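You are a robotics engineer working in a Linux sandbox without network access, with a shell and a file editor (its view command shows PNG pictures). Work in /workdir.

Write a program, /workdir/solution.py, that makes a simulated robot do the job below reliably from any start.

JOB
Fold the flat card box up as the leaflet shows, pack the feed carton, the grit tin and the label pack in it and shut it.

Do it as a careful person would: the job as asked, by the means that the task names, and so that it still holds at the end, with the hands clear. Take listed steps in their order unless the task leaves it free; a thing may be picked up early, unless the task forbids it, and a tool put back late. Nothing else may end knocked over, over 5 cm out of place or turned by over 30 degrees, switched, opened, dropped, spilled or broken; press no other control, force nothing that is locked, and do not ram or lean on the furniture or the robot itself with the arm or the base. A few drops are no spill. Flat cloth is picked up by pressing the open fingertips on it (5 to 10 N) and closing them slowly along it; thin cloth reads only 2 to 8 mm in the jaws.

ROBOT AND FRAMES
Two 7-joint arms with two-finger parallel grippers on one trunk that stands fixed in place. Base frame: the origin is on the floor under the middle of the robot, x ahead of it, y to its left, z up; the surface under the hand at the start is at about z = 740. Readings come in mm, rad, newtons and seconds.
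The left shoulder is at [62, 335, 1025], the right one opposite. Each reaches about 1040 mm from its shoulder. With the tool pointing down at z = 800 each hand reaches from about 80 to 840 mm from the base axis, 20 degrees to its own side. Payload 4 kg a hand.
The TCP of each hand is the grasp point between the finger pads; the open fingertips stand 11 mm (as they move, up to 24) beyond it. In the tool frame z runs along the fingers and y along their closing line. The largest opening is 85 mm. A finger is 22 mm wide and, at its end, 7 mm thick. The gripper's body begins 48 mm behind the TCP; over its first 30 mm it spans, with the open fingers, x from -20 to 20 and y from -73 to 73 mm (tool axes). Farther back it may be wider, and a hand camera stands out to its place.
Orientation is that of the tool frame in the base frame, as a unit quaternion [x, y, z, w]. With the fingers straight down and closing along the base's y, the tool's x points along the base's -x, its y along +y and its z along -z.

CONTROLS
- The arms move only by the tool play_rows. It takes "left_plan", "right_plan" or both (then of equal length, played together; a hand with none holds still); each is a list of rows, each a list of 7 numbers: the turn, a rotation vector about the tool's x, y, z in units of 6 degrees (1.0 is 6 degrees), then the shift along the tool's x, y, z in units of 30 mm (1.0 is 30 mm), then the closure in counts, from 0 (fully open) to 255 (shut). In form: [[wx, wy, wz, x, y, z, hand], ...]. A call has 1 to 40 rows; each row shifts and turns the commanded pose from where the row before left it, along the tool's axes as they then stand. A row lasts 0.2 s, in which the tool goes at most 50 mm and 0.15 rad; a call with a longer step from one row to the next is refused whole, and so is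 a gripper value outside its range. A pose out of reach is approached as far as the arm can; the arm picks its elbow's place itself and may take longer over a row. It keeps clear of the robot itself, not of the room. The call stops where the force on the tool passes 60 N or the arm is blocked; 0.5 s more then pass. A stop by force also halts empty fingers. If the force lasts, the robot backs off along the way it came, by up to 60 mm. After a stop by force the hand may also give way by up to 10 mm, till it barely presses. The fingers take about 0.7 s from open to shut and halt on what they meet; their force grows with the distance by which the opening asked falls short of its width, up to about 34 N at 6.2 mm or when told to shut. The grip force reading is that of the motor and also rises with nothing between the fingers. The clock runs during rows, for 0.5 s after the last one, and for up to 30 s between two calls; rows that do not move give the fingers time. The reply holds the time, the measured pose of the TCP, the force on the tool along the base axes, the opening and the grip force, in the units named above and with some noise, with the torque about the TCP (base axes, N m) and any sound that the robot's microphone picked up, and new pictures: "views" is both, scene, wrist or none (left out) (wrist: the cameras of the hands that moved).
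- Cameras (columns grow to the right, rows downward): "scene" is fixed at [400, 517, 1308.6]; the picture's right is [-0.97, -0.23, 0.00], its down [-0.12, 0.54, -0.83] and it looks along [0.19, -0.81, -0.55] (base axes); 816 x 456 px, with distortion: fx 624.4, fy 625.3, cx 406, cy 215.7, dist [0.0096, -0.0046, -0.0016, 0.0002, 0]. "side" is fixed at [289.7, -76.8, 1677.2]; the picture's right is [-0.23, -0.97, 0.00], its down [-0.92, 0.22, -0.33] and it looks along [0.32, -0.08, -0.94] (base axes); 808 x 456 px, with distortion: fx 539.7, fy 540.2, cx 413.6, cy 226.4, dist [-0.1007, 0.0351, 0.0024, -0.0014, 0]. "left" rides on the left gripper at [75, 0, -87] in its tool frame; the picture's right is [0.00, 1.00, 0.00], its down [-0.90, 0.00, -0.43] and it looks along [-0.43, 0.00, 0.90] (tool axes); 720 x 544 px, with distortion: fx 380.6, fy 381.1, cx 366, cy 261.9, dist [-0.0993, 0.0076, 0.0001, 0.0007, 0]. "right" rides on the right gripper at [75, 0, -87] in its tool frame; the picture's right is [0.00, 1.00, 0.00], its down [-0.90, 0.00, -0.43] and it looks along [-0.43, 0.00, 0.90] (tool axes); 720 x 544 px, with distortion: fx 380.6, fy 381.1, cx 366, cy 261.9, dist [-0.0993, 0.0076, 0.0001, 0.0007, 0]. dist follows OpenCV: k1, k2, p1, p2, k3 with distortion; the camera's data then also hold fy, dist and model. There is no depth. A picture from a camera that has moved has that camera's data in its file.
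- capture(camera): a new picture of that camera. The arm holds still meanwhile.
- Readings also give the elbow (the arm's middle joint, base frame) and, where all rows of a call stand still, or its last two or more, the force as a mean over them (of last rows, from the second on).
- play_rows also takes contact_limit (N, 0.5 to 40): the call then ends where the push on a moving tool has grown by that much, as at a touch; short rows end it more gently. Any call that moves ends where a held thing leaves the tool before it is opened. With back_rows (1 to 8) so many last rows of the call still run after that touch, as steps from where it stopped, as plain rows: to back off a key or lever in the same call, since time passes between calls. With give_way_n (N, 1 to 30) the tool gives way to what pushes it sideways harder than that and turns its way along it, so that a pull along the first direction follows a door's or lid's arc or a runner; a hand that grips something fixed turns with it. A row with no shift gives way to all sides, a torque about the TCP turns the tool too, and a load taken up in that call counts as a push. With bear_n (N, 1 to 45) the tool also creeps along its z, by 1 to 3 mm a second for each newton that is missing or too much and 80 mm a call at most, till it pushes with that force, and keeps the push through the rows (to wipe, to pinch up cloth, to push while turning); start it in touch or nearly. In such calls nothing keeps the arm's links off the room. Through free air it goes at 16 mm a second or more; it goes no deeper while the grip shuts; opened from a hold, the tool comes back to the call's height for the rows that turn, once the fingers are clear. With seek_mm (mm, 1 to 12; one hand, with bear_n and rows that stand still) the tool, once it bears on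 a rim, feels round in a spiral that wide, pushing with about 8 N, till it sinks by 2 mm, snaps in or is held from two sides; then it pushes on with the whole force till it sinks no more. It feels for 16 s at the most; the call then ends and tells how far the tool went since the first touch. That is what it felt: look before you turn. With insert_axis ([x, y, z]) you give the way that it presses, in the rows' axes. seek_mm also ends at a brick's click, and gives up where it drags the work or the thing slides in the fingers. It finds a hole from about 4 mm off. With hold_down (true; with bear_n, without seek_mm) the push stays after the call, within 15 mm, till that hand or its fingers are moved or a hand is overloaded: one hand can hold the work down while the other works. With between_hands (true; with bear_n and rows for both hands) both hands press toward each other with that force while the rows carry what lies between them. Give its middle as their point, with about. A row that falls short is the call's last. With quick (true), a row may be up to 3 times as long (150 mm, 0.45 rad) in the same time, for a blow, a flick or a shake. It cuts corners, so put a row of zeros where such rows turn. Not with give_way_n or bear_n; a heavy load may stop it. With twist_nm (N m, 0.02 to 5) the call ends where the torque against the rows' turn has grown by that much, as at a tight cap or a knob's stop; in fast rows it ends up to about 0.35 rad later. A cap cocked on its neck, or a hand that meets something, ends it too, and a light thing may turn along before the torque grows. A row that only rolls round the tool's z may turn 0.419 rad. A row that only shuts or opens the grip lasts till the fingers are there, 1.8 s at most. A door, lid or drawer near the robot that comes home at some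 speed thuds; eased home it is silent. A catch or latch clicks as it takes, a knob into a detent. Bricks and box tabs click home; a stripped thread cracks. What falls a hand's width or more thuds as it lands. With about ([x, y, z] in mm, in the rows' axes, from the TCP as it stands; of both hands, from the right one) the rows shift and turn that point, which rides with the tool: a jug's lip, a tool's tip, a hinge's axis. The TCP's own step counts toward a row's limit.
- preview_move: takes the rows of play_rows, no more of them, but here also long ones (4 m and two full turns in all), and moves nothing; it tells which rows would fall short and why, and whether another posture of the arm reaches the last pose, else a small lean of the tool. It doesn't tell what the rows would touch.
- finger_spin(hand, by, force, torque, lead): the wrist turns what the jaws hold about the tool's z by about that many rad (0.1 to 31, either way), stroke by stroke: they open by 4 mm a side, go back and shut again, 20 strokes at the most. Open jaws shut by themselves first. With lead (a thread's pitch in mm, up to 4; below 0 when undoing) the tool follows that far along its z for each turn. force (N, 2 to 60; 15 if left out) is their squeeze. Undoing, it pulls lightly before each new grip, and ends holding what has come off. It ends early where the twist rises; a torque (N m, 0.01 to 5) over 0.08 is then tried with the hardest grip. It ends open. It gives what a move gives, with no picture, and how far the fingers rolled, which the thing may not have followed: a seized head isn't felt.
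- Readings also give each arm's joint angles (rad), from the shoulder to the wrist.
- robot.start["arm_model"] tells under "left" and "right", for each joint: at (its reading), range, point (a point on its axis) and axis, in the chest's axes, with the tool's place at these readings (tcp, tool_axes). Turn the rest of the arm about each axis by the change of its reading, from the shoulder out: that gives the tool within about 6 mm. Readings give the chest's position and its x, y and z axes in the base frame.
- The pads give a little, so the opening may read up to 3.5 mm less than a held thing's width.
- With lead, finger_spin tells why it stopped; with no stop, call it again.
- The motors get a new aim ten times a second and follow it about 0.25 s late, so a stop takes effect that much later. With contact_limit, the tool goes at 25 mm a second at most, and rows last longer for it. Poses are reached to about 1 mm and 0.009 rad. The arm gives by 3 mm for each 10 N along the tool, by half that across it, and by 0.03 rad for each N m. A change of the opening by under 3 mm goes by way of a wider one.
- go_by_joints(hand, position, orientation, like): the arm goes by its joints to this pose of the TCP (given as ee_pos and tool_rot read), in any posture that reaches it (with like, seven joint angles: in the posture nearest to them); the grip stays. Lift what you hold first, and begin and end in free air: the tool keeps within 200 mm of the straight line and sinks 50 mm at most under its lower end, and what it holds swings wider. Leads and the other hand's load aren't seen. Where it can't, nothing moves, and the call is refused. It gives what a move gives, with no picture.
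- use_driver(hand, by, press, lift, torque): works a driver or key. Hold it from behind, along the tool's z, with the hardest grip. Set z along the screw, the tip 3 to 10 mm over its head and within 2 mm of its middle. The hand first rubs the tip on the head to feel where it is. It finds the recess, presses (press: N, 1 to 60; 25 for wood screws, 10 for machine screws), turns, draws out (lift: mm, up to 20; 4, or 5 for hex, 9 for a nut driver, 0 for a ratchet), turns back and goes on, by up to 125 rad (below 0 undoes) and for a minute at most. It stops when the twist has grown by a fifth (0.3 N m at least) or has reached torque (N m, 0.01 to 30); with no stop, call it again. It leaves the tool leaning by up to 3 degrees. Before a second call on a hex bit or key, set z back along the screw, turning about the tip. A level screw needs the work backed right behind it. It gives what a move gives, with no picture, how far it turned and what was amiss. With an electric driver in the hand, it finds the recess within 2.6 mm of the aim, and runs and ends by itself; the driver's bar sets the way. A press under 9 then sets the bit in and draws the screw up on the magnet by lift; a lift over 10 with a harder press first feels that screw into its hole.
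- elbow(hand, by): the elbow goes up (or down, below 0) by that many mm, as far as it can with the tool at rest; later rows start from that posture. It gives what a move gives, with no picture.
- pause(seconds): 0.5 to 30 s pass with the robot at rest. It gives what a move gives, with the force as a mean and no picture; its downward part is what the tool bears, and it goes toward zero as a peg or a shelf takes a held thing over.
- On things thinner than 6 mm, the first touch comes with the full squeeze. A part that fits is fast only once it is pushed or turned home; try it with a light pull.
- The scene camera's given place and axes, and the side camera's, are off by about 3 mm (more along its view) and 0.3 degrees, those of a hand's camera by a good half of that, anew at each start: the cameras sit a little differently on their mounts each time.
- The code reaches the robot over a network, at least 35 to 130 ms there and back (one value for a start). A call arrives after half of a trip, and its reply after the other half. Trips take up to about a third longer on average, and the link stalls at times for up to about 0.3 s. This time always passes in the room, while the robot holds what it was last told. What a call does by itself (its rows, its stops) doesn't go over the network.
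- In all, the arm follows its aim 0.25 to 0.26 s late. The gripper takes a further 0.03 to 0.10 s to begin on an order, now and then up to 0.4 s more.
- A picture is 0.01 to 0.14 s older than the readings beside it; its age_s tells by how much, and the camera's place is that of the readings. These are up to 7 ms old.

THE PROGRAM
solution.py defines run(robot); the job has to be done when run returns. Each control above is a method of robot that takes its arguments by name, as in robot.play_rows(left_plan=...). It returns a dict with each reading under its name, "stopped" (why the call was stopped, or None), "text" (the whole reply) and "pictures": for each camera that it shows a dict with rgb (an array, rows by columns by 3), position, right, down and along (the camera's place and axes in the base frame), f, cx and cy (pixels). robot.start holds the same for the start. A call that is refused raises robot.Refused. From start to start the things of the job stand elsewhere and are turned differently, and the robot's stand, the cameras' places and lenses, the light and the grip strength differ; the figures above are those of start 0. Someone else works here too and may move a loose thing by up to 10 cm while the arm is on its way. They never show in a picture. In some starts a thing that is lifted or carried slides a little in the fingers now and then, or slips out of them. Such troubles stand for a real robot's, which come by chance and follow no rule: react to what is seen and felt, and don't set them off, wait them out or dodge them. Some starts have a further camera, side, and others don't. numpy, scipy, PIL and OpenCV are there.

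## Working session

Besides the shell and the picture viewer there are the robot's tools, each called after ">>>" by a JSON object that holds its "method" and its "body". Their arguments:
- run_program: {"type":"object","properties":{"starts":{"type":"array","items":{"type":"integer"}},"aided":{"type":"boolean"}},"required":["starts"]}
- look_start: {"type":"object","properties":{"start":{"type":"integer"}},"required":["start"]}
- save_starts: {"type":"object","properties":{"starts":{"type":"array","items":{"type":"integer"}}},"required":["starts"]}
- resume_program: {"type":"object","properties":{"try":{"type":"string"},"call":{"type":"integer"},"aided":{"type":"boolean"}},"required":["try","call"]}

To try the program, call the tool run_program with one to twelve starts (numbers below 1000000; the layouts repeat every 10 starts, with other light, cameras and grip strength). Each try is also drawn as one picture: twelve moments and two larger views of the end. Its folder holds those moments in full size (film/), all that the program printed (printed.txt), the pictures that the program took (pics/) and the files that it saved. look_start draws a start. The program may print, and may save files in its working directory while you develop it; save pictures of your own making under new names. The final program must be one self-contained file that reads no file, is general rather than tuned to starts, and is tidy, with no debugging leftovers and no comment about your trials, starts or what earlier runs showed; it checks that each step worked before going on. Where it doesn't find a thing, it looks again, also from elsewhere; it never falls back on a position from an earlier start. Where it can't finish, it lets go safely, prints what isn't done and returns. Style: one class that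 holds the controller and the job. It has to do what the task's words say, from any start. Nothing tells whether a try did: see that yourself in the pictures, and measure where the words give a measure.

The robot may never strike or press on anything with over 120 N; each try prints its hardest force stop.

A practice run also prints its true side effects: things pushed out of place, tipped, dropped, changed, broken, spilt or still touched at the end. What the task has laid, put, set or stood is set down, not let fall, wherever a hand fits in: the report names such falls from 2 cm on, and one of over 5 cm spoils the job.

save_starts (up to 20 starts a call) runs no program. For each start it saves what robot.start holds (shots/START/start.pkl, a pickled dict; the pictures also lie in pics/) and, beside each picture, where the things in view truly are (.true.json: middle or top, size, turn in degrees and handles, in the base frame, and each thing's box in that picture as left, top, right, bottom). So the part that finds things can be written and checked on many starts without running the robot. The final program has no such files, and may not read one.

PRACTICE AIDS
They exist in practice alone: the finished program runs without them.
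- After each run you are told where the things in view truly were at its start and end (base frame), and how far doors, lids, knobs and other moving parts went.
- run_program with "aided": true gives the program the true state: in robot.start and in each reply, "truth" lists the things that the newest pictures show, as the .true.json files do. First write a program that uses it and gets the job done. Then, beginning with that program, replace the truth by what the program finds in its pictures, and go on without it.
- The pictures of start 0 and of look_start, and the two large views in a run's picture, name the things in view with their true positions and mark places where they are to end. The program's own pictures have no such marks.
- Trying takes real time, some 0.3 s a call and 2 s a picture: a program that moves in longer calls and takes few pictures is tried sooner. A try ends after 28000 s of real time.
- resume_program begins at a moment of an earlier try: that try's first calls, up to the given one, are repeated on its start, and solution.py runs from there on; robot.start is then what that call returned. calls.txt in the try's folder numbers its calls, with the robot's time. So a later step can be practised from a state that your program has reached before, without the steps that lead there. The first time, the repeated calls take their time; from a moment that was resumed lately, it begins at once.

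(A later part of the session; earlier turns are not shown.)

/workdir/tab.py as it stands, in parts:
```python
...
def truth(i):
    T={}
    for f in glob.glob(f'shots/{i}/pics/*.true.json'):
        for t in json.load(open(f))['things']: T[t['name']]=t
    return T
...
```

View /workdir/pics/leaf.png

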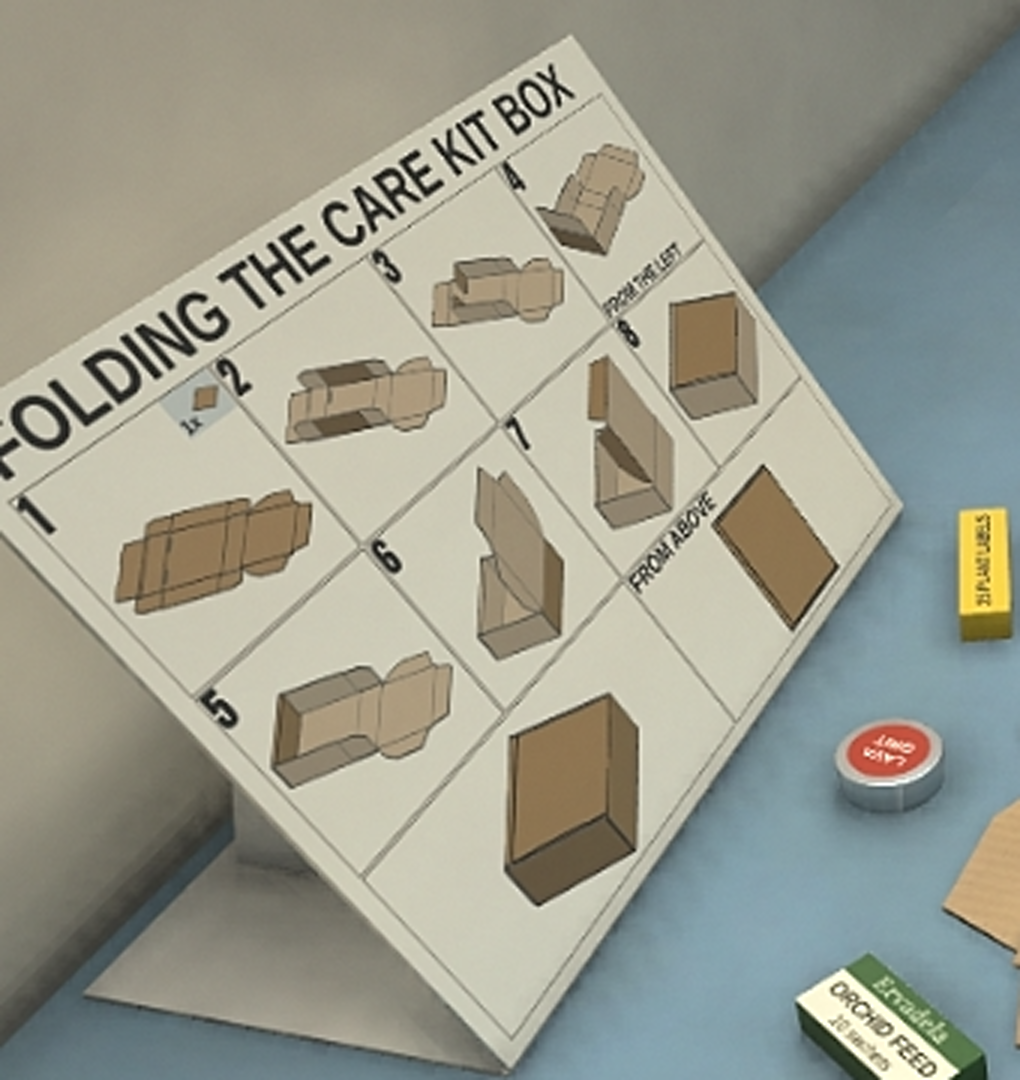

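```bash
mkdir -p /workdir/dev; cd /workdir; cat > dev/base.py <<'E'
import numpy as np, cv2, pickle
from scipy.spatial.transform import Rotation as Rot

def unit(v):
    v=np.asarray(v,float); return v/np.linalg.norm(v)
def frame(z,y):
    z=unit(z); y=np.asarray(y,float); y=unit(y-z*(y@z)); return np.column_stack([np.cross(y,z),y,z])

class Base:
    def __init__(s,robot):
        s.r=robot; s.last=robot.start; s.truth={}
        s.grip={h:(0 if s.last[h+'_finger_gap']>80 else 255) for h in ('left','right')}
        s.note(robot.start)
    def note(s,r):
        if 'left_ee_pos' in r: s.last=r
        for t in (r.get('truth') or []): s.truth[t['name']]=t
        return r
    def pose(s,h):
        return np.array(s.last[h+'_ee_pos'],float), Rot.from_quat(s.last[h+'_tool_rot']).as_matrix()
    def rows(s,h,wps,step=40,ang=0.12):
        p,R=s.pose(h); rows=[]
        for (p1,R1) in wps:
            p1=np.asarray(p1,float)
            rv=Rot.from_matrix(R.T@R1).as_rotvec()
            n=int(max(1,np.ceil(np.linalg.norm(p1-p)/step),np.ceil(np.linalg.norm(rv)/ang)))
            d=(p1-p)/n
            for i in range(n):
                rows.append(list(np.degrees(rv/n)/6)+list(R.T@d/30)+[s.grip[h]])
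                R=R@Rot.from_rotvec(rv/n).as_matrix()
            p=p1
        return rows
    def go(s,h,p,R,step=40,ang=0.12,**kw):
        rows=s.rows(h,[(p,R)],step,ang)
        for i in range(0,len(rows),40):
            r=s.note(s.r.play_rows(**{h+'_plan':[[float(x) for x in row] for row in rows[i:i+40]]},**kw))
            if r['stopped']: print('stopped',r['stopped']); break
        return r
    def cap(s,c):
        return s.note(s.r.capture(camera=c))
E
cat > dev/e1.py <<'E'
def run(robot):
    b=Base(robot)
    print(robot.start.keys())
    D=frame([0,0,-1],[0,1,0])
    b.go('left',[450,250,1080],D)
    R=frame([0.3,0,-1],[0,1,0])
    r=b.go('right',[680,-120,1020],R); print(r['text']); print(r.keys())
    r=b.cap('right'); print(r['text'], r.keys())
    R=frame([0.5,0,-1],[0,1,0])
    r=b.go('right',[740,-50,980],R); print(r['text']); b.cap('right')
    r=b.go('right',[740,-200,980],R); print(r['text']); b.cap('right')
    R=frame([-0.43,0,-0.9],[0,1,0])
    r=b.go('right',[560,-250,1000],R); print(r['text']); b.cap('right')
    r=b.go('right',[560,-330,830],R); print(r['text']); b.cap('right')
    r=b.go('right',[560,-200,830],R); print(r['text']); b.cap('right')
    r=b.go('right',[560,-50,830],R); print(r['text']); b.cap('right')
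    print(b.truth)
E
cat dev/base.py dev/e1.py > solution.py
```

```text
(no output)
```

>>> {"method": "run_program", "body": {"starts": [0], "aided": true}}

```text
start 0: the program ran to its end; ended at 16 s after 15 calls; force stops 0; side effects: none; picture: runs/002_start0/film.png
truly, at the start (base frame, mm): flat card box middle [523.0, -253.0, 741.0], turned -3.0 degrees; feed carton middle [643.0, 53.0, 749.0], turned 148.0 degrees; flat card box inside top [523.0, -251.0, 743.0], turned -3.0 degrees; grit tin middle [704.0, -104.0, 749.0], turned -10.0 degrees; label pack middle [714.0, -265.0, 749.0], turned -71.0 degrees; flat card box left front ear middle [412.0, -345.0, 741.0], turned to -0.0 degrees (shut 90.0, open 0.0); flat card box left side middle [417.0, -248.0, 741.0], turned to -0.0 degrees (shut 90.0, open 0.0); flat card box front wall middle [518.0, -349.0, 741.0], turned to -0.0 degrees (shut 90.0, open 0.0); flat card box wall top middle [517.0, -377.0, 741.0], turned to -0.0 degrees (shut 90.0, open 0.0); flat card box inner wall middle [516.0, -404.0, 741.0], turned to 0.0 degrees (shut 90.0, open 0.0); flat card box lid flap middle [536.0, 20.0, 741.0], turned to 0.0 degrees (shut 90.0, open 0.0); flat card box left lid wing middle [437.0, -58.0, 741.0], turned to 0.0 degrees (shut 90.0, open 0.0); flat card box left back ear middle [422.0, -152.0, 741.0], turned to 0.0 degrees (shut 90.0, open 0.0); flat card box right front ear middle [624.0, -355.0, 741.0], turned to -0.0 degrees (shut 90.0, open 0.0); flat card box lid middle [532.0, -66.0, 741.0], turned to -0.0 degrees (shut 90.0, open 0.0); flat card box back wall middle [528.0, -157.0, 741.0], turned to -0.0 degrees (shut 90.0, open 0.0)
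truly, at the end (base frame, mm): flat card box middle [523.0, -253.0, 741.0], turned -3.0 degrees; feed carton middle [643.0, 53.0, 749.0], turned 148.0 degrees; flat card box inside top [523.0, -251.0, 743.0], turned -3.0 degrees; grit tin middle [704.0, -104.0, 749.0], turned -10.0 degrees; label pack middle [714.0, -265.0, 749.0], turned -71.0 degrees; flat card box back wall middle [528.0, -157.0, 741.0], turned to -0.0 degrees (shut 90.0, open 0.0); flat card box lid middle [532.0, -66.0, 741.0], turned to -0.0 degrees (shut 90.0, open 0.0); flat card box right back ear middle [633.0, -163.0, 741.0], turned to 0.0 degrees (shut 90.0, open 0.0); flat card box right lid wing middle [628.0, -68.0, 741.0], turned to 0.0 degrees (shut 90.0, open 0.0); flat card box left lid wing middle [437.0, -58.0, 741.0], turned to 0.0 degrees (shut 90.0, open 0.0); flat card box left back ear middle [422.0, -152.0, 741.0], turned to 0.0 degrees (shut 90.0, open 0.0); flat card box lid flap middle [536.0, 20.0, 741.0], turned to 0.0 degrees (shut 90.0, open 0.0); flat card box right side middle [629.0, -258.0, 741.0], turned to -0.0 degrees (shut 90.0, open 0.0); flat card box left side middle [417.0, -248.0, 741.0], turned to -0.0 degrees (shut 90.0, open 0.0); flat card box front wall middle [518.0, -349.0, 741.0], turned to -0.0 degrees (shut 90.0, open 0.0); flat card box right front ear middle [624.0, -355.0, 741.0], turned to -0.0 degrees (shut 90.0, open 0.0)
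truly, parts that move: flat card box left front ear turns from 90 (shut) to 0 (open) degrees: -0 at the start, -0 to -0 on the way, -0 at the end; flat card box left side turns from 90 (shut) to 0 (open) degrees: -0 at the start, -0 to -0 on the way, -0 at the end; flat card box front wall turns from 90 (shut) to 0 (open) degrees: -0 at the start, -0 to -0 on the way, -0 at the end; flat card box wall top turns from 90 (shut) to 0 (open) degrees: -0 at the start, -0 to -0 on the way, -0 at the end; flat card box inner wall turns from 90 (shut) to 0 (open) degrees: 0 at the start, 0 to 0 on the way, 0 at the end; flat card box lid flap turns from 90 (shut) to 0 (open) degrees: 0 at the start, 0 to 0 on the way, 0 at the end; flat card box left lid wing turns from 90 (shut) to 0 (open) degrees: 0 at the start, 0 to 0 on the way, 0 at the end; flat card box left back ear turns from 90 (shut) to 0 (open) degrees: 0 at the start, 0 to 0 on the way, 0 at the end
0.0, 0.0]}, 'flat card box lid flap': {'name': 'flat card box lid flap', 'centre': [536.0, 20.0, 741.0], 'handles': [[537.0, 33.0, 741.0]], 'moves': 'turns', 'axis': [1.0, -0.05, 0.0], 'pivot': [535.0, 0.0, 741.0], 'now': 0.0, 'shut_open': [90.0, 0.0]}, 'flat card box left lid wing': {'name': 'flat card box left lid wing', 'centre': [437.0, -58.0, 741.0], 'handles': [[423.0, -46.0, 741.0]], 'moves': 'turns', 'axis': [0.05, 1.0, 0.0], 'pivot': [455.0, -62.0, 741.0], 'now': 0.0, 'shut_open': [90.0, 0.0]}, 'flat card box left back ear': {'name': 'flat card box left back ear', 'centre': [422.0, -152.0, 741.0], 'handles': [[433.0, -132.0, 741.0]], 'moves': 'turns', 'axis': [1.0, -0.05, 0.0], 'pivot': [420.0, -180.0, 741.0], 'now': 0.0, 'shut_open': [90.0, 0.0]}, 'flat card box right front ear': {'name': 'flat card box right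 front ear', 'centre': [624.0, -355.0, 741.0], 'handles': [[619.0, -378.0, 741.0]], 'moves': 'turns', 'axis': [-1.0, 0.05, 0.0], 'pivot': [626.0, -326.0, 741.0], 'now': -0.0, 'shut_open': [90.0, 0.0]}, 'flat card box lid': {'name': 'flat card box lid', 'centre': [532.0, -66.0, 741.0], 'moves': 'turns', 'axis': [1.0, -0.05, 0.0], 'pivot': [529.0, -133.0, 741.0], 'now': -0.0, 'shut_open': [90.0, 0.0]}, 'flat card box back wall': {'name': 'flat card box back wall', 'centre': [528.0, -157.0, 741.0], 'moves': 'turns', 'axis': [1.0, -0.05, 0.0], 'pivot': [526.0, -181.0, 741.0], 'now': -0.0, 'shut_open': [90.0, 0.0]}, 'red tray': {'name': 'red tray', 'centre': [490.0, 315.0, 760.0], 'size': [200.0, 220.0, 40.0], 'yaw': -90.0, 'tilt': 0, 'foot_top_z': [740.0, 780.0]}, 'flat card box right side': {'name': 'flat card box right side', 'centre': [629.0, -258.0, 741.0], 'moves': 'turns', 'axis': [-0.05, -1.0, 0.0], 'pivot': [604.0, -257.0, 741.0], 'now': -0.0, 'shut_open': [90.0, 0.0]}, 'box leaflet': {'name': 'box leaflet', 'centre': [879.0, -115.0, 873.0], 'size': [420.0, 193.0, 265.0], 'yaw': -90.0, 'tilt': 0, 'foot_top_z': [740.0, 1005.0]}, 'flat card box right back ear': {'name': 'flat card box right back ear', 'centre': [633.0, -163.0, 741.0], 'handles': [[630.0, -141.0, 741.0]], 'moves': 'turns', 'axis': [1.0, -0.05, 0.0], 'pivot': [633.0, -190.0, 741.0], 'now': 0.0, 'shut_open': [90.0, 0.0]}, 'flat card box right lid wing': {'name': 'flat card box right lid wing', 'centre': [628.0, -68.0, 741.0], 'handles': [[643.0, -57.0, 741.0]], 'moves': 'turns', 'axis': [-0.05, -1.0, 0.0], 'pivot': [609.0, -70.0, 741.0], 'now': 0.0, 'shut_open': [90.0, 0.0]}}
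```

```bash
cd /workdir; ls -R runs/002_start0; cat runs/002_start0/calls.txt | cut -c1-200; head -c 2500 runs/002_start0/printed.txt; grep -E "right_ee_pos|right_tool_rot|^t:" runs/002_start0/printed.txt
```

```text
runs/002_start0:
calls.txt
film
film.png
pics
printed.txt
solution.py

runs/002_start0/film:
00_0s.png
01_0s.png
02_5s.png
03_5s.png
04_5s.png
05_11s.png
06_11s.png
07_16s.png
08_16s.png
09_16s.png
10_16s.png
11_16s.png

runs/002_start0/pics:
000_left.json
000_left.png
000_right.json
000_right.png
000_scene.json
000_scene.png
000_side.json
000_side.png
003_right.json
003_right.png
006_right.json
006_right.png
008_right.json
008_right.png
010_right.json
010_right.png
013_right.json
013_right.png
015_right.json
015_right.png
017_right.json
017_right.png
1 1.5 s play_rows
2 3.8 s play_rows
3 3.9 s capture
4 5.3 s play_rows
5 5.3 s capture
6 6.5 s play_rows
7 6.6 s capture
8 8.9 s play_rows
9 9.0 s capture
10 10.6 s play_rows
11 10.7 s capture
12 12.8 s play_rows
13 12.9 s capture
14 15.6 s play_rows
15 15.7 s capture
dict_keys(['stopped', 'text', 't', 'left_ee_pos', 'left_tool_rot', 'left_force', 'left_torque', 'left_finger_gap', 'left_gripper_force', 'left_joint angles', 'left_elbow', 'right_ee_pos', 'right_tool_rot', 'right_force', 'right_torque', 'right_finger_gap', 'right_gripper_force', 'right_joint angles', 'right_elbow', 'chest position', 'chest axes', 'truth', 'pictures', 'arm_model'])
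t: 3.8
left_ee_pos: [451.3, 248.9, 1080.6]
left_tool_rot: [0.0, 1.0, 0.0, 0.001]
left_force: [0.0, -0.4, 0.2]
left_torque: [0.02, 0.0, -0.01]
left_finger_gap: 85.4
left_gripper_force: 0.0
left_joint angles: [-0.061, 0.232, -0.339, 1.496, 0.077, 1.426, 2.861]
left_elbow: [155.0, 338.7, 1434.6]
right_ee_pos: [680.7, -121.6, 1020.3]
right_tool_rot: [-0.001, 0.989, -0.001, 0.145]
right_force: [0.7, 0.0, -0.1]
right_torque: [0.02, 0.04, -0.01]
right_finger_gap: 85.2
right_gripper_force: 0.1
right_joint angles: [3.004, -0.935, 1.843, 1.059, 1.115, 1.485, 2.276]
right_elbow: [395.6, -363.7, 1278.9]
right joints allow a turn about the tool's z of: [5.411, -0.698]
chest position: [0.1, -0.1, 1024.7]
chest axes: [[1.0, 0.0001, 0.0], [-0.0001, 1.0, 0.0], [0.0, 0.0, 1.0]]
dict_keys(['stopped', 'text', 't', 'left_ee_pos', 'left_tool_rot', 'left_force', 'left_torque', 'left_finger_gap', 'left_gripper_force', 'left_joint angles', 'left_elbow', 'right_ee_pos', 'right_tool_rot', 'right_force', 'right_torque', 'right_finger_gap', 'right_gripper_force', 'right_joint angles', 'right_elbow', "right joints allow a turn about the tool's z of", 'chest position', 'chest axes', 'truth', 'pictures'])
taken dict_keys(['stopped', 'text', 'taken', 'truth', 'pictures'])
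t: 5.3
left_ee_pos: [451.4, 248.9, 1080.6]
left_tool_rot: [-0.001, 1.0, 0.0, 0.001]
left_force: [0.4, -0.4, 0.3]
left_torque: [0.02, 0.0, -0.01]
left_finger_gap: 85.4
left_gripper_force: 0.0
left_joint angles: [-0.061, 0.232, -0.339, 1.496, 0.077, 1.426, 2.861]
left_elbow: [155.0, 338.7, 1434.6]
right_ee_pos: [709.2, -88.4, 1002.3]
right_tool_rot: [0.004, 0.983, 0.003, 0.186]
right_force: [-0.2, 1.3, 0.5]
right_torque: [0.01, -0.03, 0.0]
right_finger_gap: 85.2
right_gripper_force: 0.1
right_joint angles: [3.06, -1.114, 1.576, 1.042, 1.478, 1.58, 2.168]
right_elbow: [436.9, -351.3, 1216.7]
right hand out of reach, approached as far as the arm can: row 2 (row 2: joint 1 at its end (1 is at the shoulder); short by 20.0 mm and 0.035 rad)
right joints allow a turn about the tool's z of: [5.236, -0.873]
chest position: [0.1, -0.1, 1024.7]
chest axes:dict_keys(['stopped', 'text', 't', 'left_ee_pos', 'left_tool_rot', 'left_force', 'left_torque', 'left_finger_gap', 'left_gripper_force', 'left_joint angles', 'left_elbow', 'right_ee_pos', 'right_tool_rot', 'right_force', 'right_torque', 'right_finger_gap', 'right_gripper_force', 'right_joint angles', 'right_elbow', 'chest position', 'chest axes', 'truth', 'pictures', 'arm_model'])
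t: 3.8
right_ee_pos: [680.7, -121.6, 1020.3]
right_tool_rot: [-0.001, 0.989, -0.001, 0.145]
dict_keys(['stopped', 'text', 't', 'left_ee_pos', 'left_tool_rot', 'left_force', 'left_torque', 'left_finger_gap', 'left_gripper_force', 'left_joint angles', 'left_elbow', 'right_ee_pos', 'right_tool_rot', 'right_force', 'right_torque', 'right_finger_gap', 'right_gripper_force', 'right_joint angles', 'right_elbow', "right joints allow a turn about the tool's z of", 'chest position', 'chest axes', 'truth', 'pictures'])
t: 5.3
right_ee_pos: [709.2, -88.4, 1002.3]
right_tool_rot: [0.004, 0.983, 0.003, 0.186]
t: 6.5
right_ee_pos: [739.6, -200.6, 980.2]
right_tool_rot: [-0.002, 0.973, 0.0, 0.23]
t: 8.9
right_ee_pos: [559.8, -249.0, 998.6]
right_tool_rot: [-0.001, 0.976, -0.001, -0.219]
t: 10.6
right_ee_pos: [559.0, -328.6, 830.6]
right_tool_rot: [0.002, 0.975, -0.002, -0.223]
t: 12.8
right_ee_pos: [560.0, -202.2, 830.0]
right_tool_rot: [0.001, 0.976, 0.002, -0.22]
t: 15.6
right_ee_pos: [559.9, -124.1, 829.6]
right_tool_rot: [0.0, 0.976, 0.002, -0.22]
```

View /workdir/runs/002_start0/pics/006_right.png

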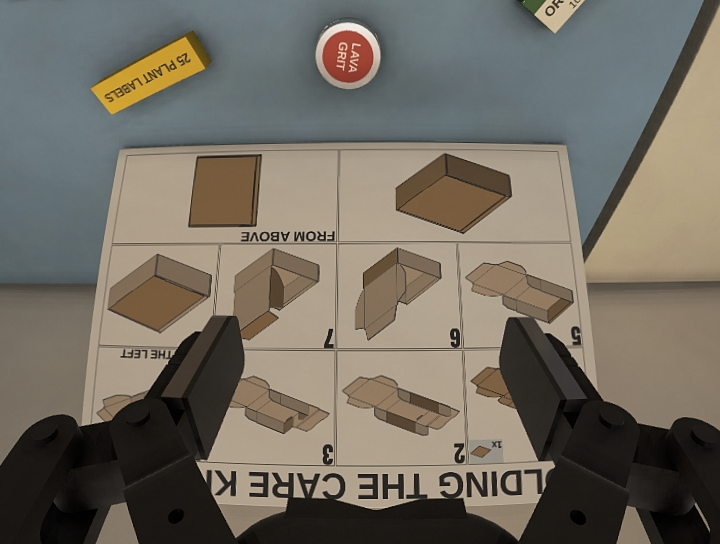

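```bash
cd /workdir; cat > dev/mont.py <<'E'
import sys,cv2,numpy as np
# usage: mont.py out cols scale files...
out=sys.argv[1]; cols=int(sys.argv[2]); sc=float(sys.argv[3]); fs=sys.argv[4:]
ims=[]
for f in fs:
    crop=None
    if ':' in f: f,c=f.split(':'); crop=[int(x) for x in c.split(',')]
    im=cv2.imread(f)
    if crop: im=im[crop[1]:crop[3],crop[0]:crop[2]]
    im=cv2.resize(im,None,fx=sc,fy=sc,interpolation=cv2.INTER_CUBIC if sc>1 else cv2.INTER_AREA)
    cv2.putText(im,f.split('/')[-1],(5,15),0,0.5,(0,255,255),1); ims.append(im)
H=max(i.shape[0] for i in ims); W=max(i.shape[1] for i in ims)
ims=[cv2.copyMakeBorder(i,0,H-i.shape[0],0,W-i.shape[1],cv2.BORDER_CONSTANT) for i in ims]
while len(ims)%cols: ims.append(np.zeros_like(ims[0]))
cv2.imwrite(out,np.vstack([np.hstack(ims[i:i+cols]) for i in range(0,len(ims),cols)]))
E
P=runs/002_start0/pics; python3 dev/mont.py pics/m.png 2 1 $P/010_right.png $P/013_right.png $P/015_right.png $P/017_right.png; grep -E "out of reach|blocked|short" runs/002_start0/printed.txt
```

```text
right hand out of reach, approached as far as the arm can: row 2 (row 2: joint 1 at its end (1 is at the shoulder); short by 20.0 mm and 0.035 rad)
right hand out of reach, approached as far as the arm can: row 3 (row 3: joint 1 at its end (1 is at the shoulder); short by 36.0 mm and 0.0 rad)
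```

View /workdir/pics/m.png

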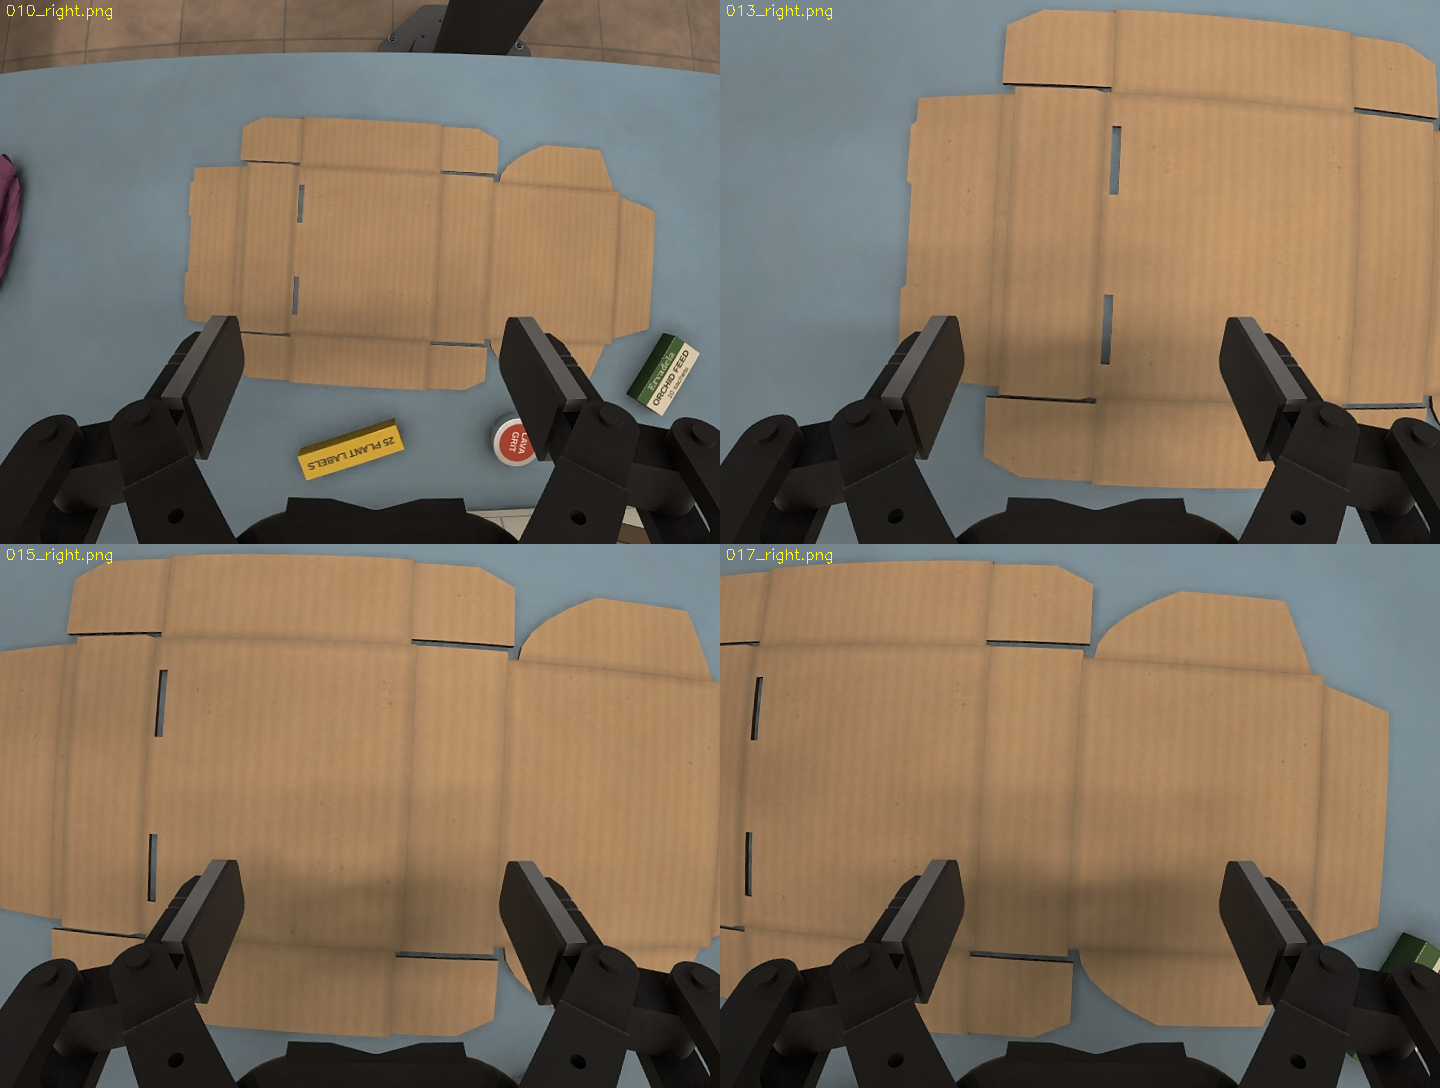

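```bash
cd /workdir; cat > dev/vis.py <<'E'
import cv2,json,numpy as np
def load(f):
    c=json.load(open(f.replace('.png','.json'))); c['rgb']=cv2.imread(f)[:,:,::-1].copy(); return c
def project(c,P):
    P=np.asarray(P,float); d=P-np.array(c['position'])
    z=d@np.array(c['along']); x=d@np.array(c['right'])/z; y=d@np.array(c['down'])/z
    k1,k2,p1,p2,k3=c['dist']; r2=x*x+y*y; g=1+k1*r2+k2*r2*r2+k3*r2**3
    return np.stack([c['f']*(x*g+2*p1*x*y+p2*(r2+2*x*x))+c['cx'], c['fy']*(y*g+p1*(r2+2*y*y)+2*p2*x*y)+c['cy']],-1)
def rect(c,o,ex,ey,xr,yr,s):
    u=np.arange(xr[0],xr[1],1/s); v=np.arange(yr[0],yr[1],1/s); U,V=np.meshgrid(u,v)
    P=np.array(o)+U[...,None]*np.array(ex)+V[...,None]*np.array(ey)
    m=project(c,P).astype(np.float32)
    return cv2.remap(c['rgb'],m[...,0],m[...,1],cv2.INTER_CUBIC)
E
python3 - <<'E'
import sys; sys.path.insert(0,'dev')
from vis import *
a=np.radians(-3); ex=np.array([np.cos(a),np.sin(a),0]); ey=np.array([-np.sin(a),np.cos(a),0])
o=[523,-253,743]
for n,xr in (('013',(-190,90)),('017',(30,310))):
    c=load(f'runs/002_start0/pics/{n}_right.png')
    s=4.5
    im=rect(c,o,ey,ex,xr,(-140,140),s)[:,:,::-1].copy()
    for x in range(xr[0],xr[1],10):
        X=int((x-xr[0])*s); cv2.line(im,(X,0),(X,12),(0,0,255),1); 
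        if x%20==0: cv2.putText(im,str(x),(X-10,25),0,0.4,(0,0,255),1)
        for y in range(-140,140,10): cv2.circle(im,(X,int((y+140)*s)),1,(255,0,0),-1)
    for y in range(-140,140,20): cv2.putText(im,str(y),(0,int((y+140)*s)+4),0,0.4,(0,0,255),1)
    cv2.imwrite(f'pics/rect{n}.png',im)
im=cv2.imread('runs/002_start0/pics/003_right.png'); im2=cv2.imread('runs/002_start0/pics/006_right.png')
cv2.imwrite('pics/leaf.png',cv2.resize(im2[140:480,80:600][::-1,::-1],None,fx=3,fy=3,interpolation=cv2.INTER_CUBIC))
E
```

```text
(no output)
```

View /workdir/pics/rect013.png

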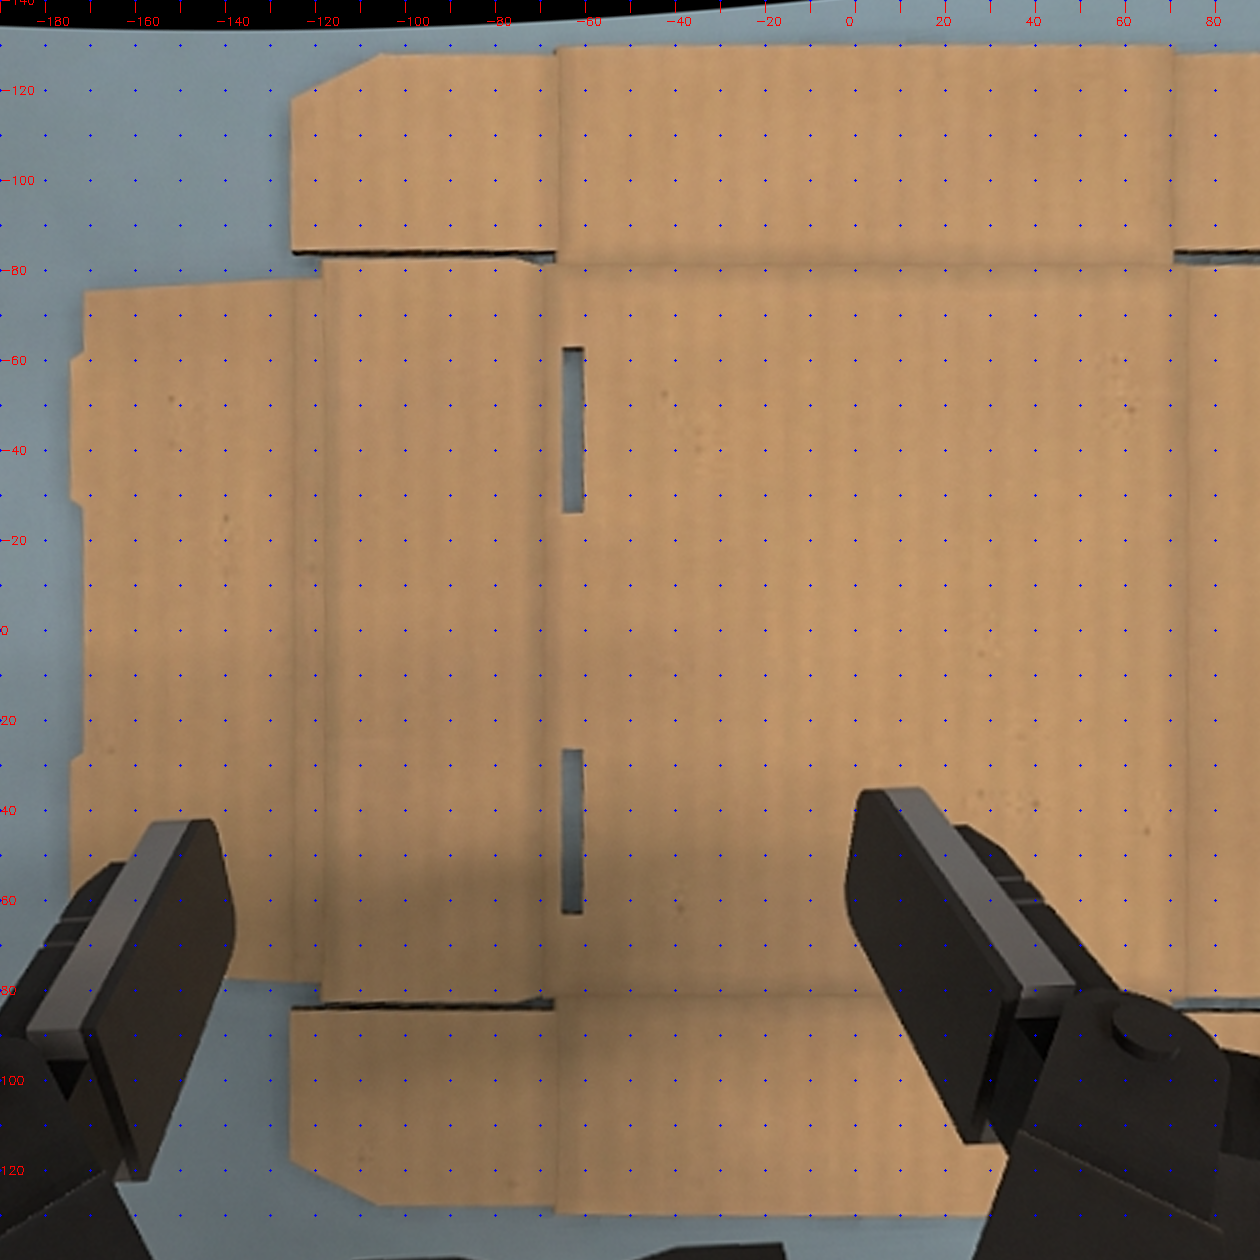

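View /workdir/pics/rect017.png

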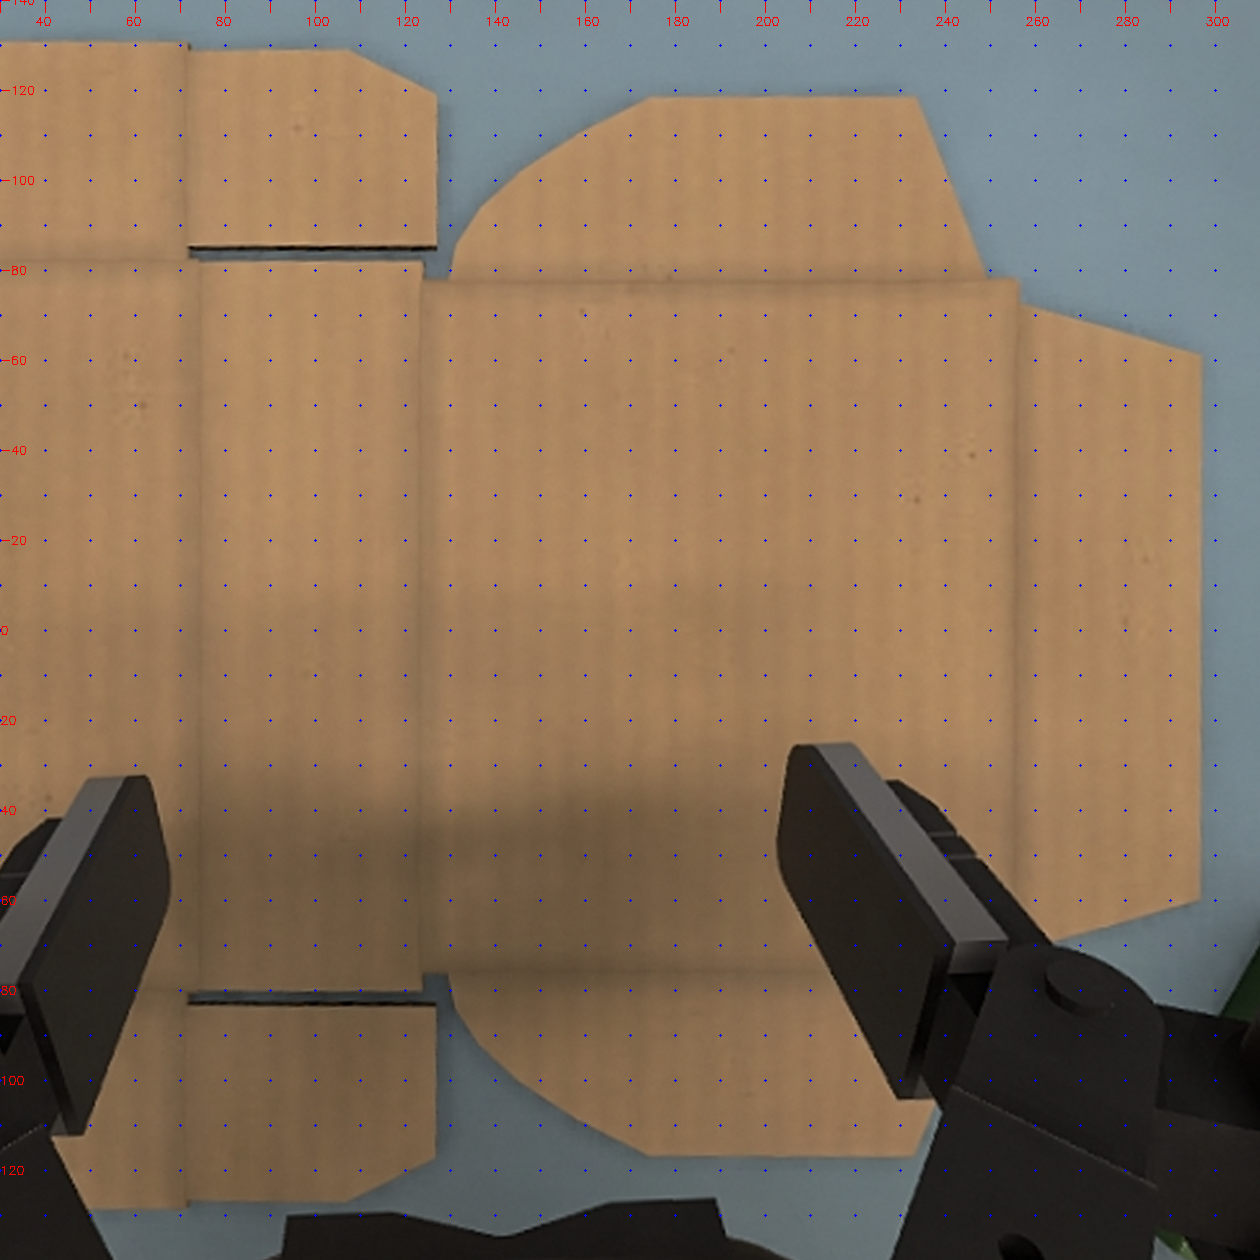

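View /workdir/pics/leaf.png

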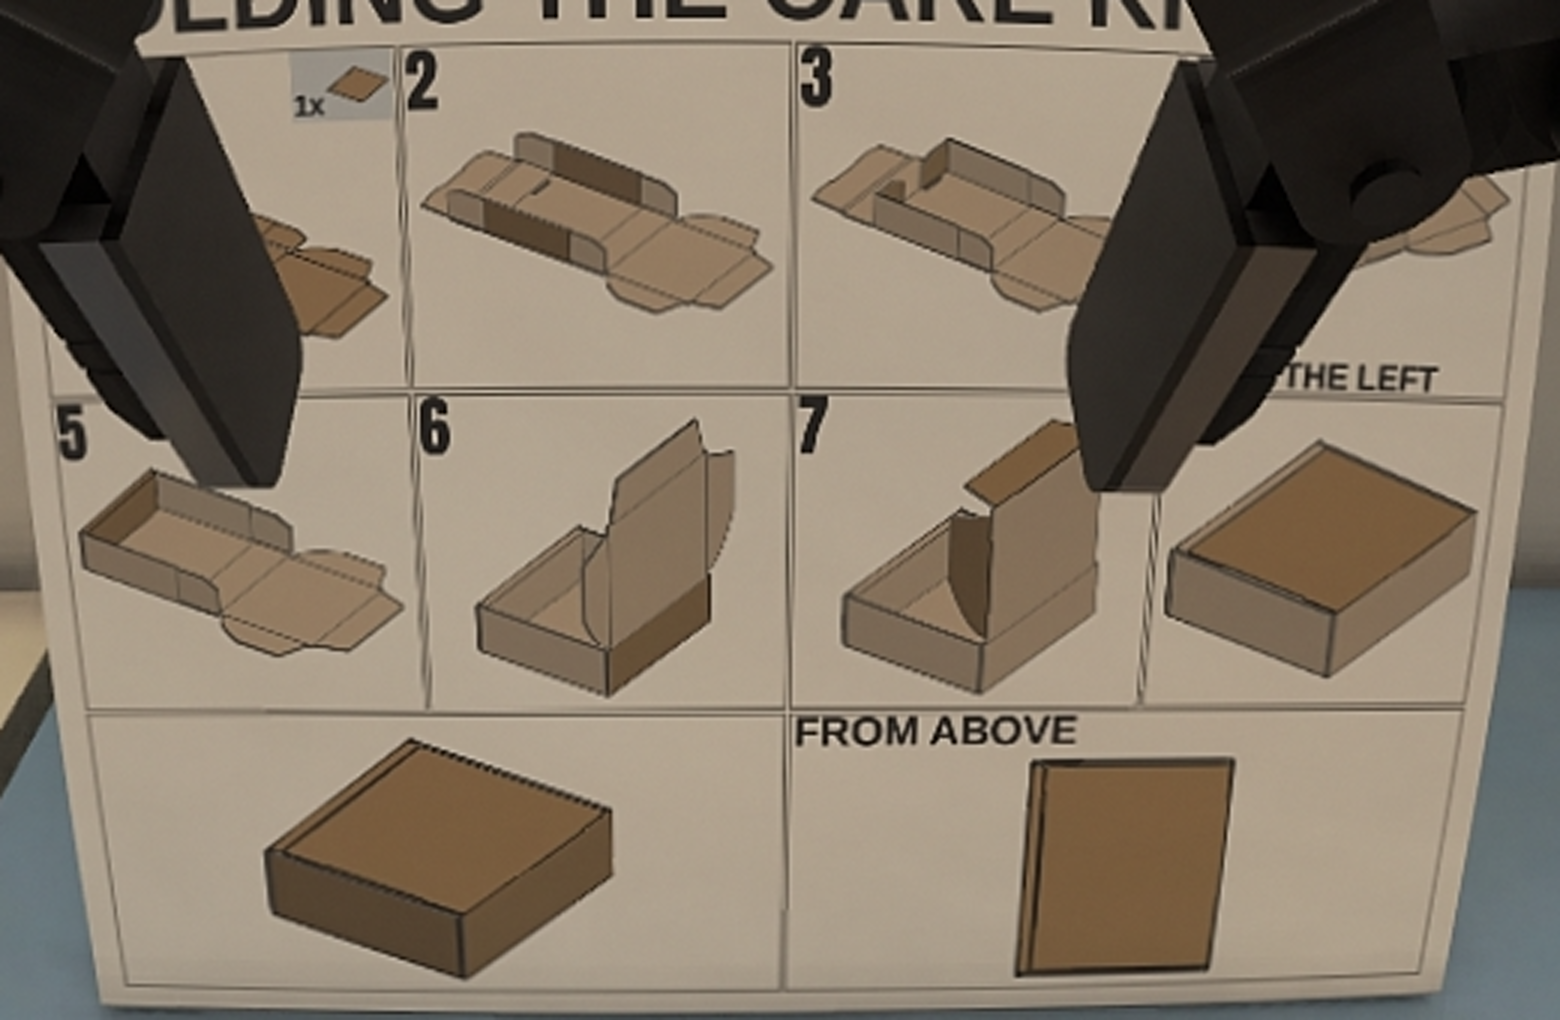

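```bash
cd /workdir; python3 - <<'E'
import pickle,numpy as np
from scipy.spatial.transform import Rotation as Rot
np.set_printoptions(precision=2,suppress=True,linewidth=200)
for i in range(20):
    s=pickle.load(open(f'shots/{i}/start.pkl','rb'))
    print(i,s['left_joint angles'],s['right_joint angles'],s['right_elbow'], s['left_tool_rot'], list(s['pictures']))
# zero pose
for h in ('left','right'):
  for i in (0,3):
    m=pickle.load(open(f'shots/{i}/start.pkl','rb'))['arm_model'][h]
    P=np.array(m['point']+[m['tcp']]); A=np.array(m['axis']); T=np.array(m['tool_axes'])
    for j in range(7):
        R=Rot.from_rotvec(-A[j]/np.linalg.norm(A[j])*m['at'][j]).as_matrix()
        P[j+1:]=(P[j+1:]-P[j])@R.T+P[j]; A[j+1:]=A[j+1:]@R.T; T=T@R.T
    print(h); print(np.hstack([P[:7],A])); print(P[7],T.ravel())
E
```

```text
0 [0.29, 0.38, -0.394, 1.306, 0.143, 1.482, 2.47] [2.114, -0.707, 1.349, 1.655, 0.689, 1.648, 2.374] [207.2, -553.3, 1350.6] [-0.001, 1.0, 0.0, 0.0] ['scene', 'right', 'left', 'side']
1 [-0.529, 0.428, -1.021, 1.482, 0.365, 1.435, 2.641] [0.002, 0.585, -0.639, 1.393, 0.351, 1.278, 2.48] [289.6, -334.6, 1377.6] [0.0, 1.0, 0.0, 0.0] ['scene', 'right', 'left', 'side']
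2 [-0.084, 0.494, -0.606, 1.461, 0.286, 1.276, 2.594] [-0.407, 0.492, -0.904, 1.602, 0.403, 1.244, 2.573] [234.9, -414.7, 1397.8] [0.0, 1.0, 0.0, 0.0] ['scene', 'right', 'left', 'side']
3 [0.154, 0.606, -0.504, 1.297, 0.288, 1.311, 2.485] [-0.632, 0.688, -1.136, 1.459, 0.625, 1.389, 2.616] [264.4, -493.7, 1355.7] [-0.001, 1.0, 0.0, 0.0] ['scene', 'right', 'left', 'side']
4 [-0.061, 0.513, -0.613, 1.431, 0.298, 1.29, 2.567] [-0.435, 0.483, -0.923, 1.604, 0.4, 1.257, 2.583] [229.4, -417.9, 1400.1] [0.0, 1.0, 0.0, 0.0] ['scene', 'right', 'left', 'side']
5 [-0.037, 0.412, -0.784, 1.475, 0.291, 1.375, 2.379] [-0.131, 0.321, -0.773, 1.48, 0.225, 1.431, 2.492] [185.4, -354.6, 1426.7] [0.0, 1.0, 0.0, 0.0] ['scene', 'right', 'left', 'side']
6 [-0.569, 0.695, -1.1, 1.424, 0.62, 1.395, 2.601] [-0.243, 0.508, -0.852, 1.395, 0.379, 1.408, 2.534] [256.4, -385.3, 1392.5] [0.0, 1.0, 0.0, 0.0] ['scene', 'right', 'left', 'side']
7 [-0.183, 0.517, -0.738, 1.494, 0.356, 1.267, 2.546] [-0.469, 0.557, -1.173, 1.412, 0.511, 1.501, 2.461] [249.2, -435.8, 1384.7] [-0.001, 1.0, 0.0, 0.0] ['scene', 'right', 'left', 'side']
8 [-0.143, 0.368, -0.508, 1.48, 0.182, 1.34, 2.763] [0.009, 0.367, -0.688, 1.442, 0.232, 1.415, 2.443] [208.2, -337.6, 1421.2] [0.0, 1.0, 0.0, 0.0] ['scene', 'right', 'left', 'side']
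9 [-0.209, 0.494, -0.812, 1.36, 0.354, 1.436, 2.553] [-0.541, 0.569, -1.262, 1.419, 0.539, 1.536, 2.452] [241.3, -451.4, 1380.9] [0.0, 1.0, 0.0, 0.0] ['scene', 'right', 'left', 'side']
10 [0.302, 0.391, -0.382, 1.34, 0.145, 1.438, 2.463] [-0.756, 0.571, -1.438, 1.497, 0.565, 1.56, 2.478] [217.4, -491.9, 1383.6] [0.0, 1.0, 0.0, 0.0] ['scene', 'right', 'left', 'side']
11 [-0.456, 0.693, -1.019, 1.431, 0.593, 1.342, 2.552] [-0.209, 0.307, -0.836, 1.497, 0.227, 1.436, 2.51] [178.6, -362.6, 1429.5] [0.0, 1.0, 0.0, 0.001] ['scene', 'right', 'left', 'side']
12 [-0.471, 0.461, -1.018, 1.454, 0.393, 1.443, 2.592] [-0.141, 0.319, -0.768, 1.529, 0.225, 1.384, 2.498] [186.5, -356.6, 1425.5] [0.0, 1.0, 0.001, 0.0] ['scene', 'right', 'left', 'side']
13 [0.065, 0.595, -0.572, 1.375, 0.323, 1.264, 2.485] [0.618, 0.616, 1.316, 1.562, -0.6, 1.431, -2.403] [265.9, -194.4, 1362.2] [0.0, 1.0, 0.0, 0.0] ['scene', 'right', 'left', 'side']
14 [-0.122, 0.483, -0.604, 1.524, 0.284, 1.223, 2.616] [-0.625, 0.639, -1.377, 1.525, 0.627, 1.492, 2.379] [255.2, -481.9, 1367.1] [0.0, 1.0, 0.0, 0.0] ['scene', 'right', 'left', 'side']
15 [-0.272, 0.415, -0.766, 1.377, 0.284, 1.461, 2.66] [-0.649, 0.545, -1.332, 1.438, 0.529, 1.56, 2.492] [225.3, -467.9, 1388.1] [0.0, 1.0, 0.0, 0.0] ['scene', 'right', 'left', 'side']
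16 [-0.216, 0.419, -0.607, 1.587, 0.25, 1.215, 2.704] [-0.271, 0.497, -0.888, 1.36, 0.38, 1.459, 2.543] [246.3, -391.6, 1397.5] [0.0, 1.0, 0.0, 0.0] ['scene', 'right', 'left', 'side']
17 [-0.091, 0.25, -0.623, 1.518, 0.147, 1.419, 2.602] [-0.272, 0.497, -0.895, 1.353, 0.384, 1.468, 2.541] [245.4, -390.2, 1397.3] [0.0, 1.0, 0.0, 0.0] ['scene', 'right', 'left', 'side']
18 [-0.124, 0.421, -0.565, 1.452, 0.227, 1.333, 2.684] [-0.204, 0.307, -0.831, 1.497, 0.227, 1.435, 2.508] [177.6, -363.0, 1429.0] [-0.001, 1.0, 0.0, 0.0] ['scene', 'right', 'left', 'side']
19 [0.009, 0.291, -0.585, 1.45, 0.161, 1.447, 2.548] [-0.262, 0.548, -0.855, 1.513, 0.424, 1.274, 2.496] [266.7, -394.1, 1387.1] [0.0, 1.0, 0.0, 0.0] ['scene', 'right', 'left', 'side']
left
[[  60.    330.   -128.4     0.      0.     -1.  ]
 [  59.98  335.32    0.      0.      1.      0.  ]
 [  59.97  341.73  210.38   -0.      0.      1.  ]
 [  59.94  335.39  420.75    0.      1.      0.  ]
 [  59.9   328.97  629.22   -0.      0.      1.  ]
 [  59.92  328.84  735.11    0.      1.     -0.  ]
 [  59.9   328.65  902.61   -0.      0.      1.  ]]
[  59.89  328.64 1044.61] [-1.  0. -0. -0. -1.  0. -0.  0.  1.]
left
[[  60.    330.   -128.4     0.      0.     -1.  ]
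 [  59.98  335.36   -0.      0.      1.      0.  ]
 [  60.04  341.72  210.39    0.     -0.      1.  ]
 [  60.02  335.32  420.78    0.      1.     -0.  ]
 [  60.1   328.99  629.17    0.      0.      1.  ]
 [  60.02  328.86  735.11    0.      1.     -0.  ]
 [  59.99  328.66  902.61   -0.      0.      1.  ]]
[  59.98  328.66 1044.61] [-1. -0. -0.  0. -1.  0. -0.  0.  1.]
right
[[  60.   -330.   -128.4     0.      0.      1.  ]
 [  60.02 -335.39    0.     -0.      1.      0.  ]
 [  59.97 -341.76  210.42   -0.     -0.     -1.  ]
 [  59.93 -335.36  420.75    0.      1.      0.  ]
 [  59.98 -328.97  629.19   -0.     -0.     -1.  ]
 [  59.92 -328.83  735.11    0.      1.     -0.  ]
 [  59.9  -328.67  902.61   -0.      0.     -1.  ]]
[  59.86 -328.73 1044.61] [-1.  0.  0. -0. -1. -0.  0. -0.  1.]
right
[[  60.   -330.   -128.4     0.      0.      1.  ]
 [  59.96 -335.36    0.     -0.      1.      0.  ]
 [  59.96 -341.72  210.43    0.     -0.     -1.  ]
 [  59.93 -335.4   420.81   -0.      1.     -0.  ]
 [  59.96 -328.99  629.26   -0.      0.     -1.  ]
 [  60.02 -328.84  735.21   -0.      1.      0.  ]
 [  60.01 -328.69  902.61   -0.      0.     -1.  ]]
[  59.97 -328.63 1044.71] [-1. -0.  0.  0. -1. -0.  0. -0.  1.]
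```

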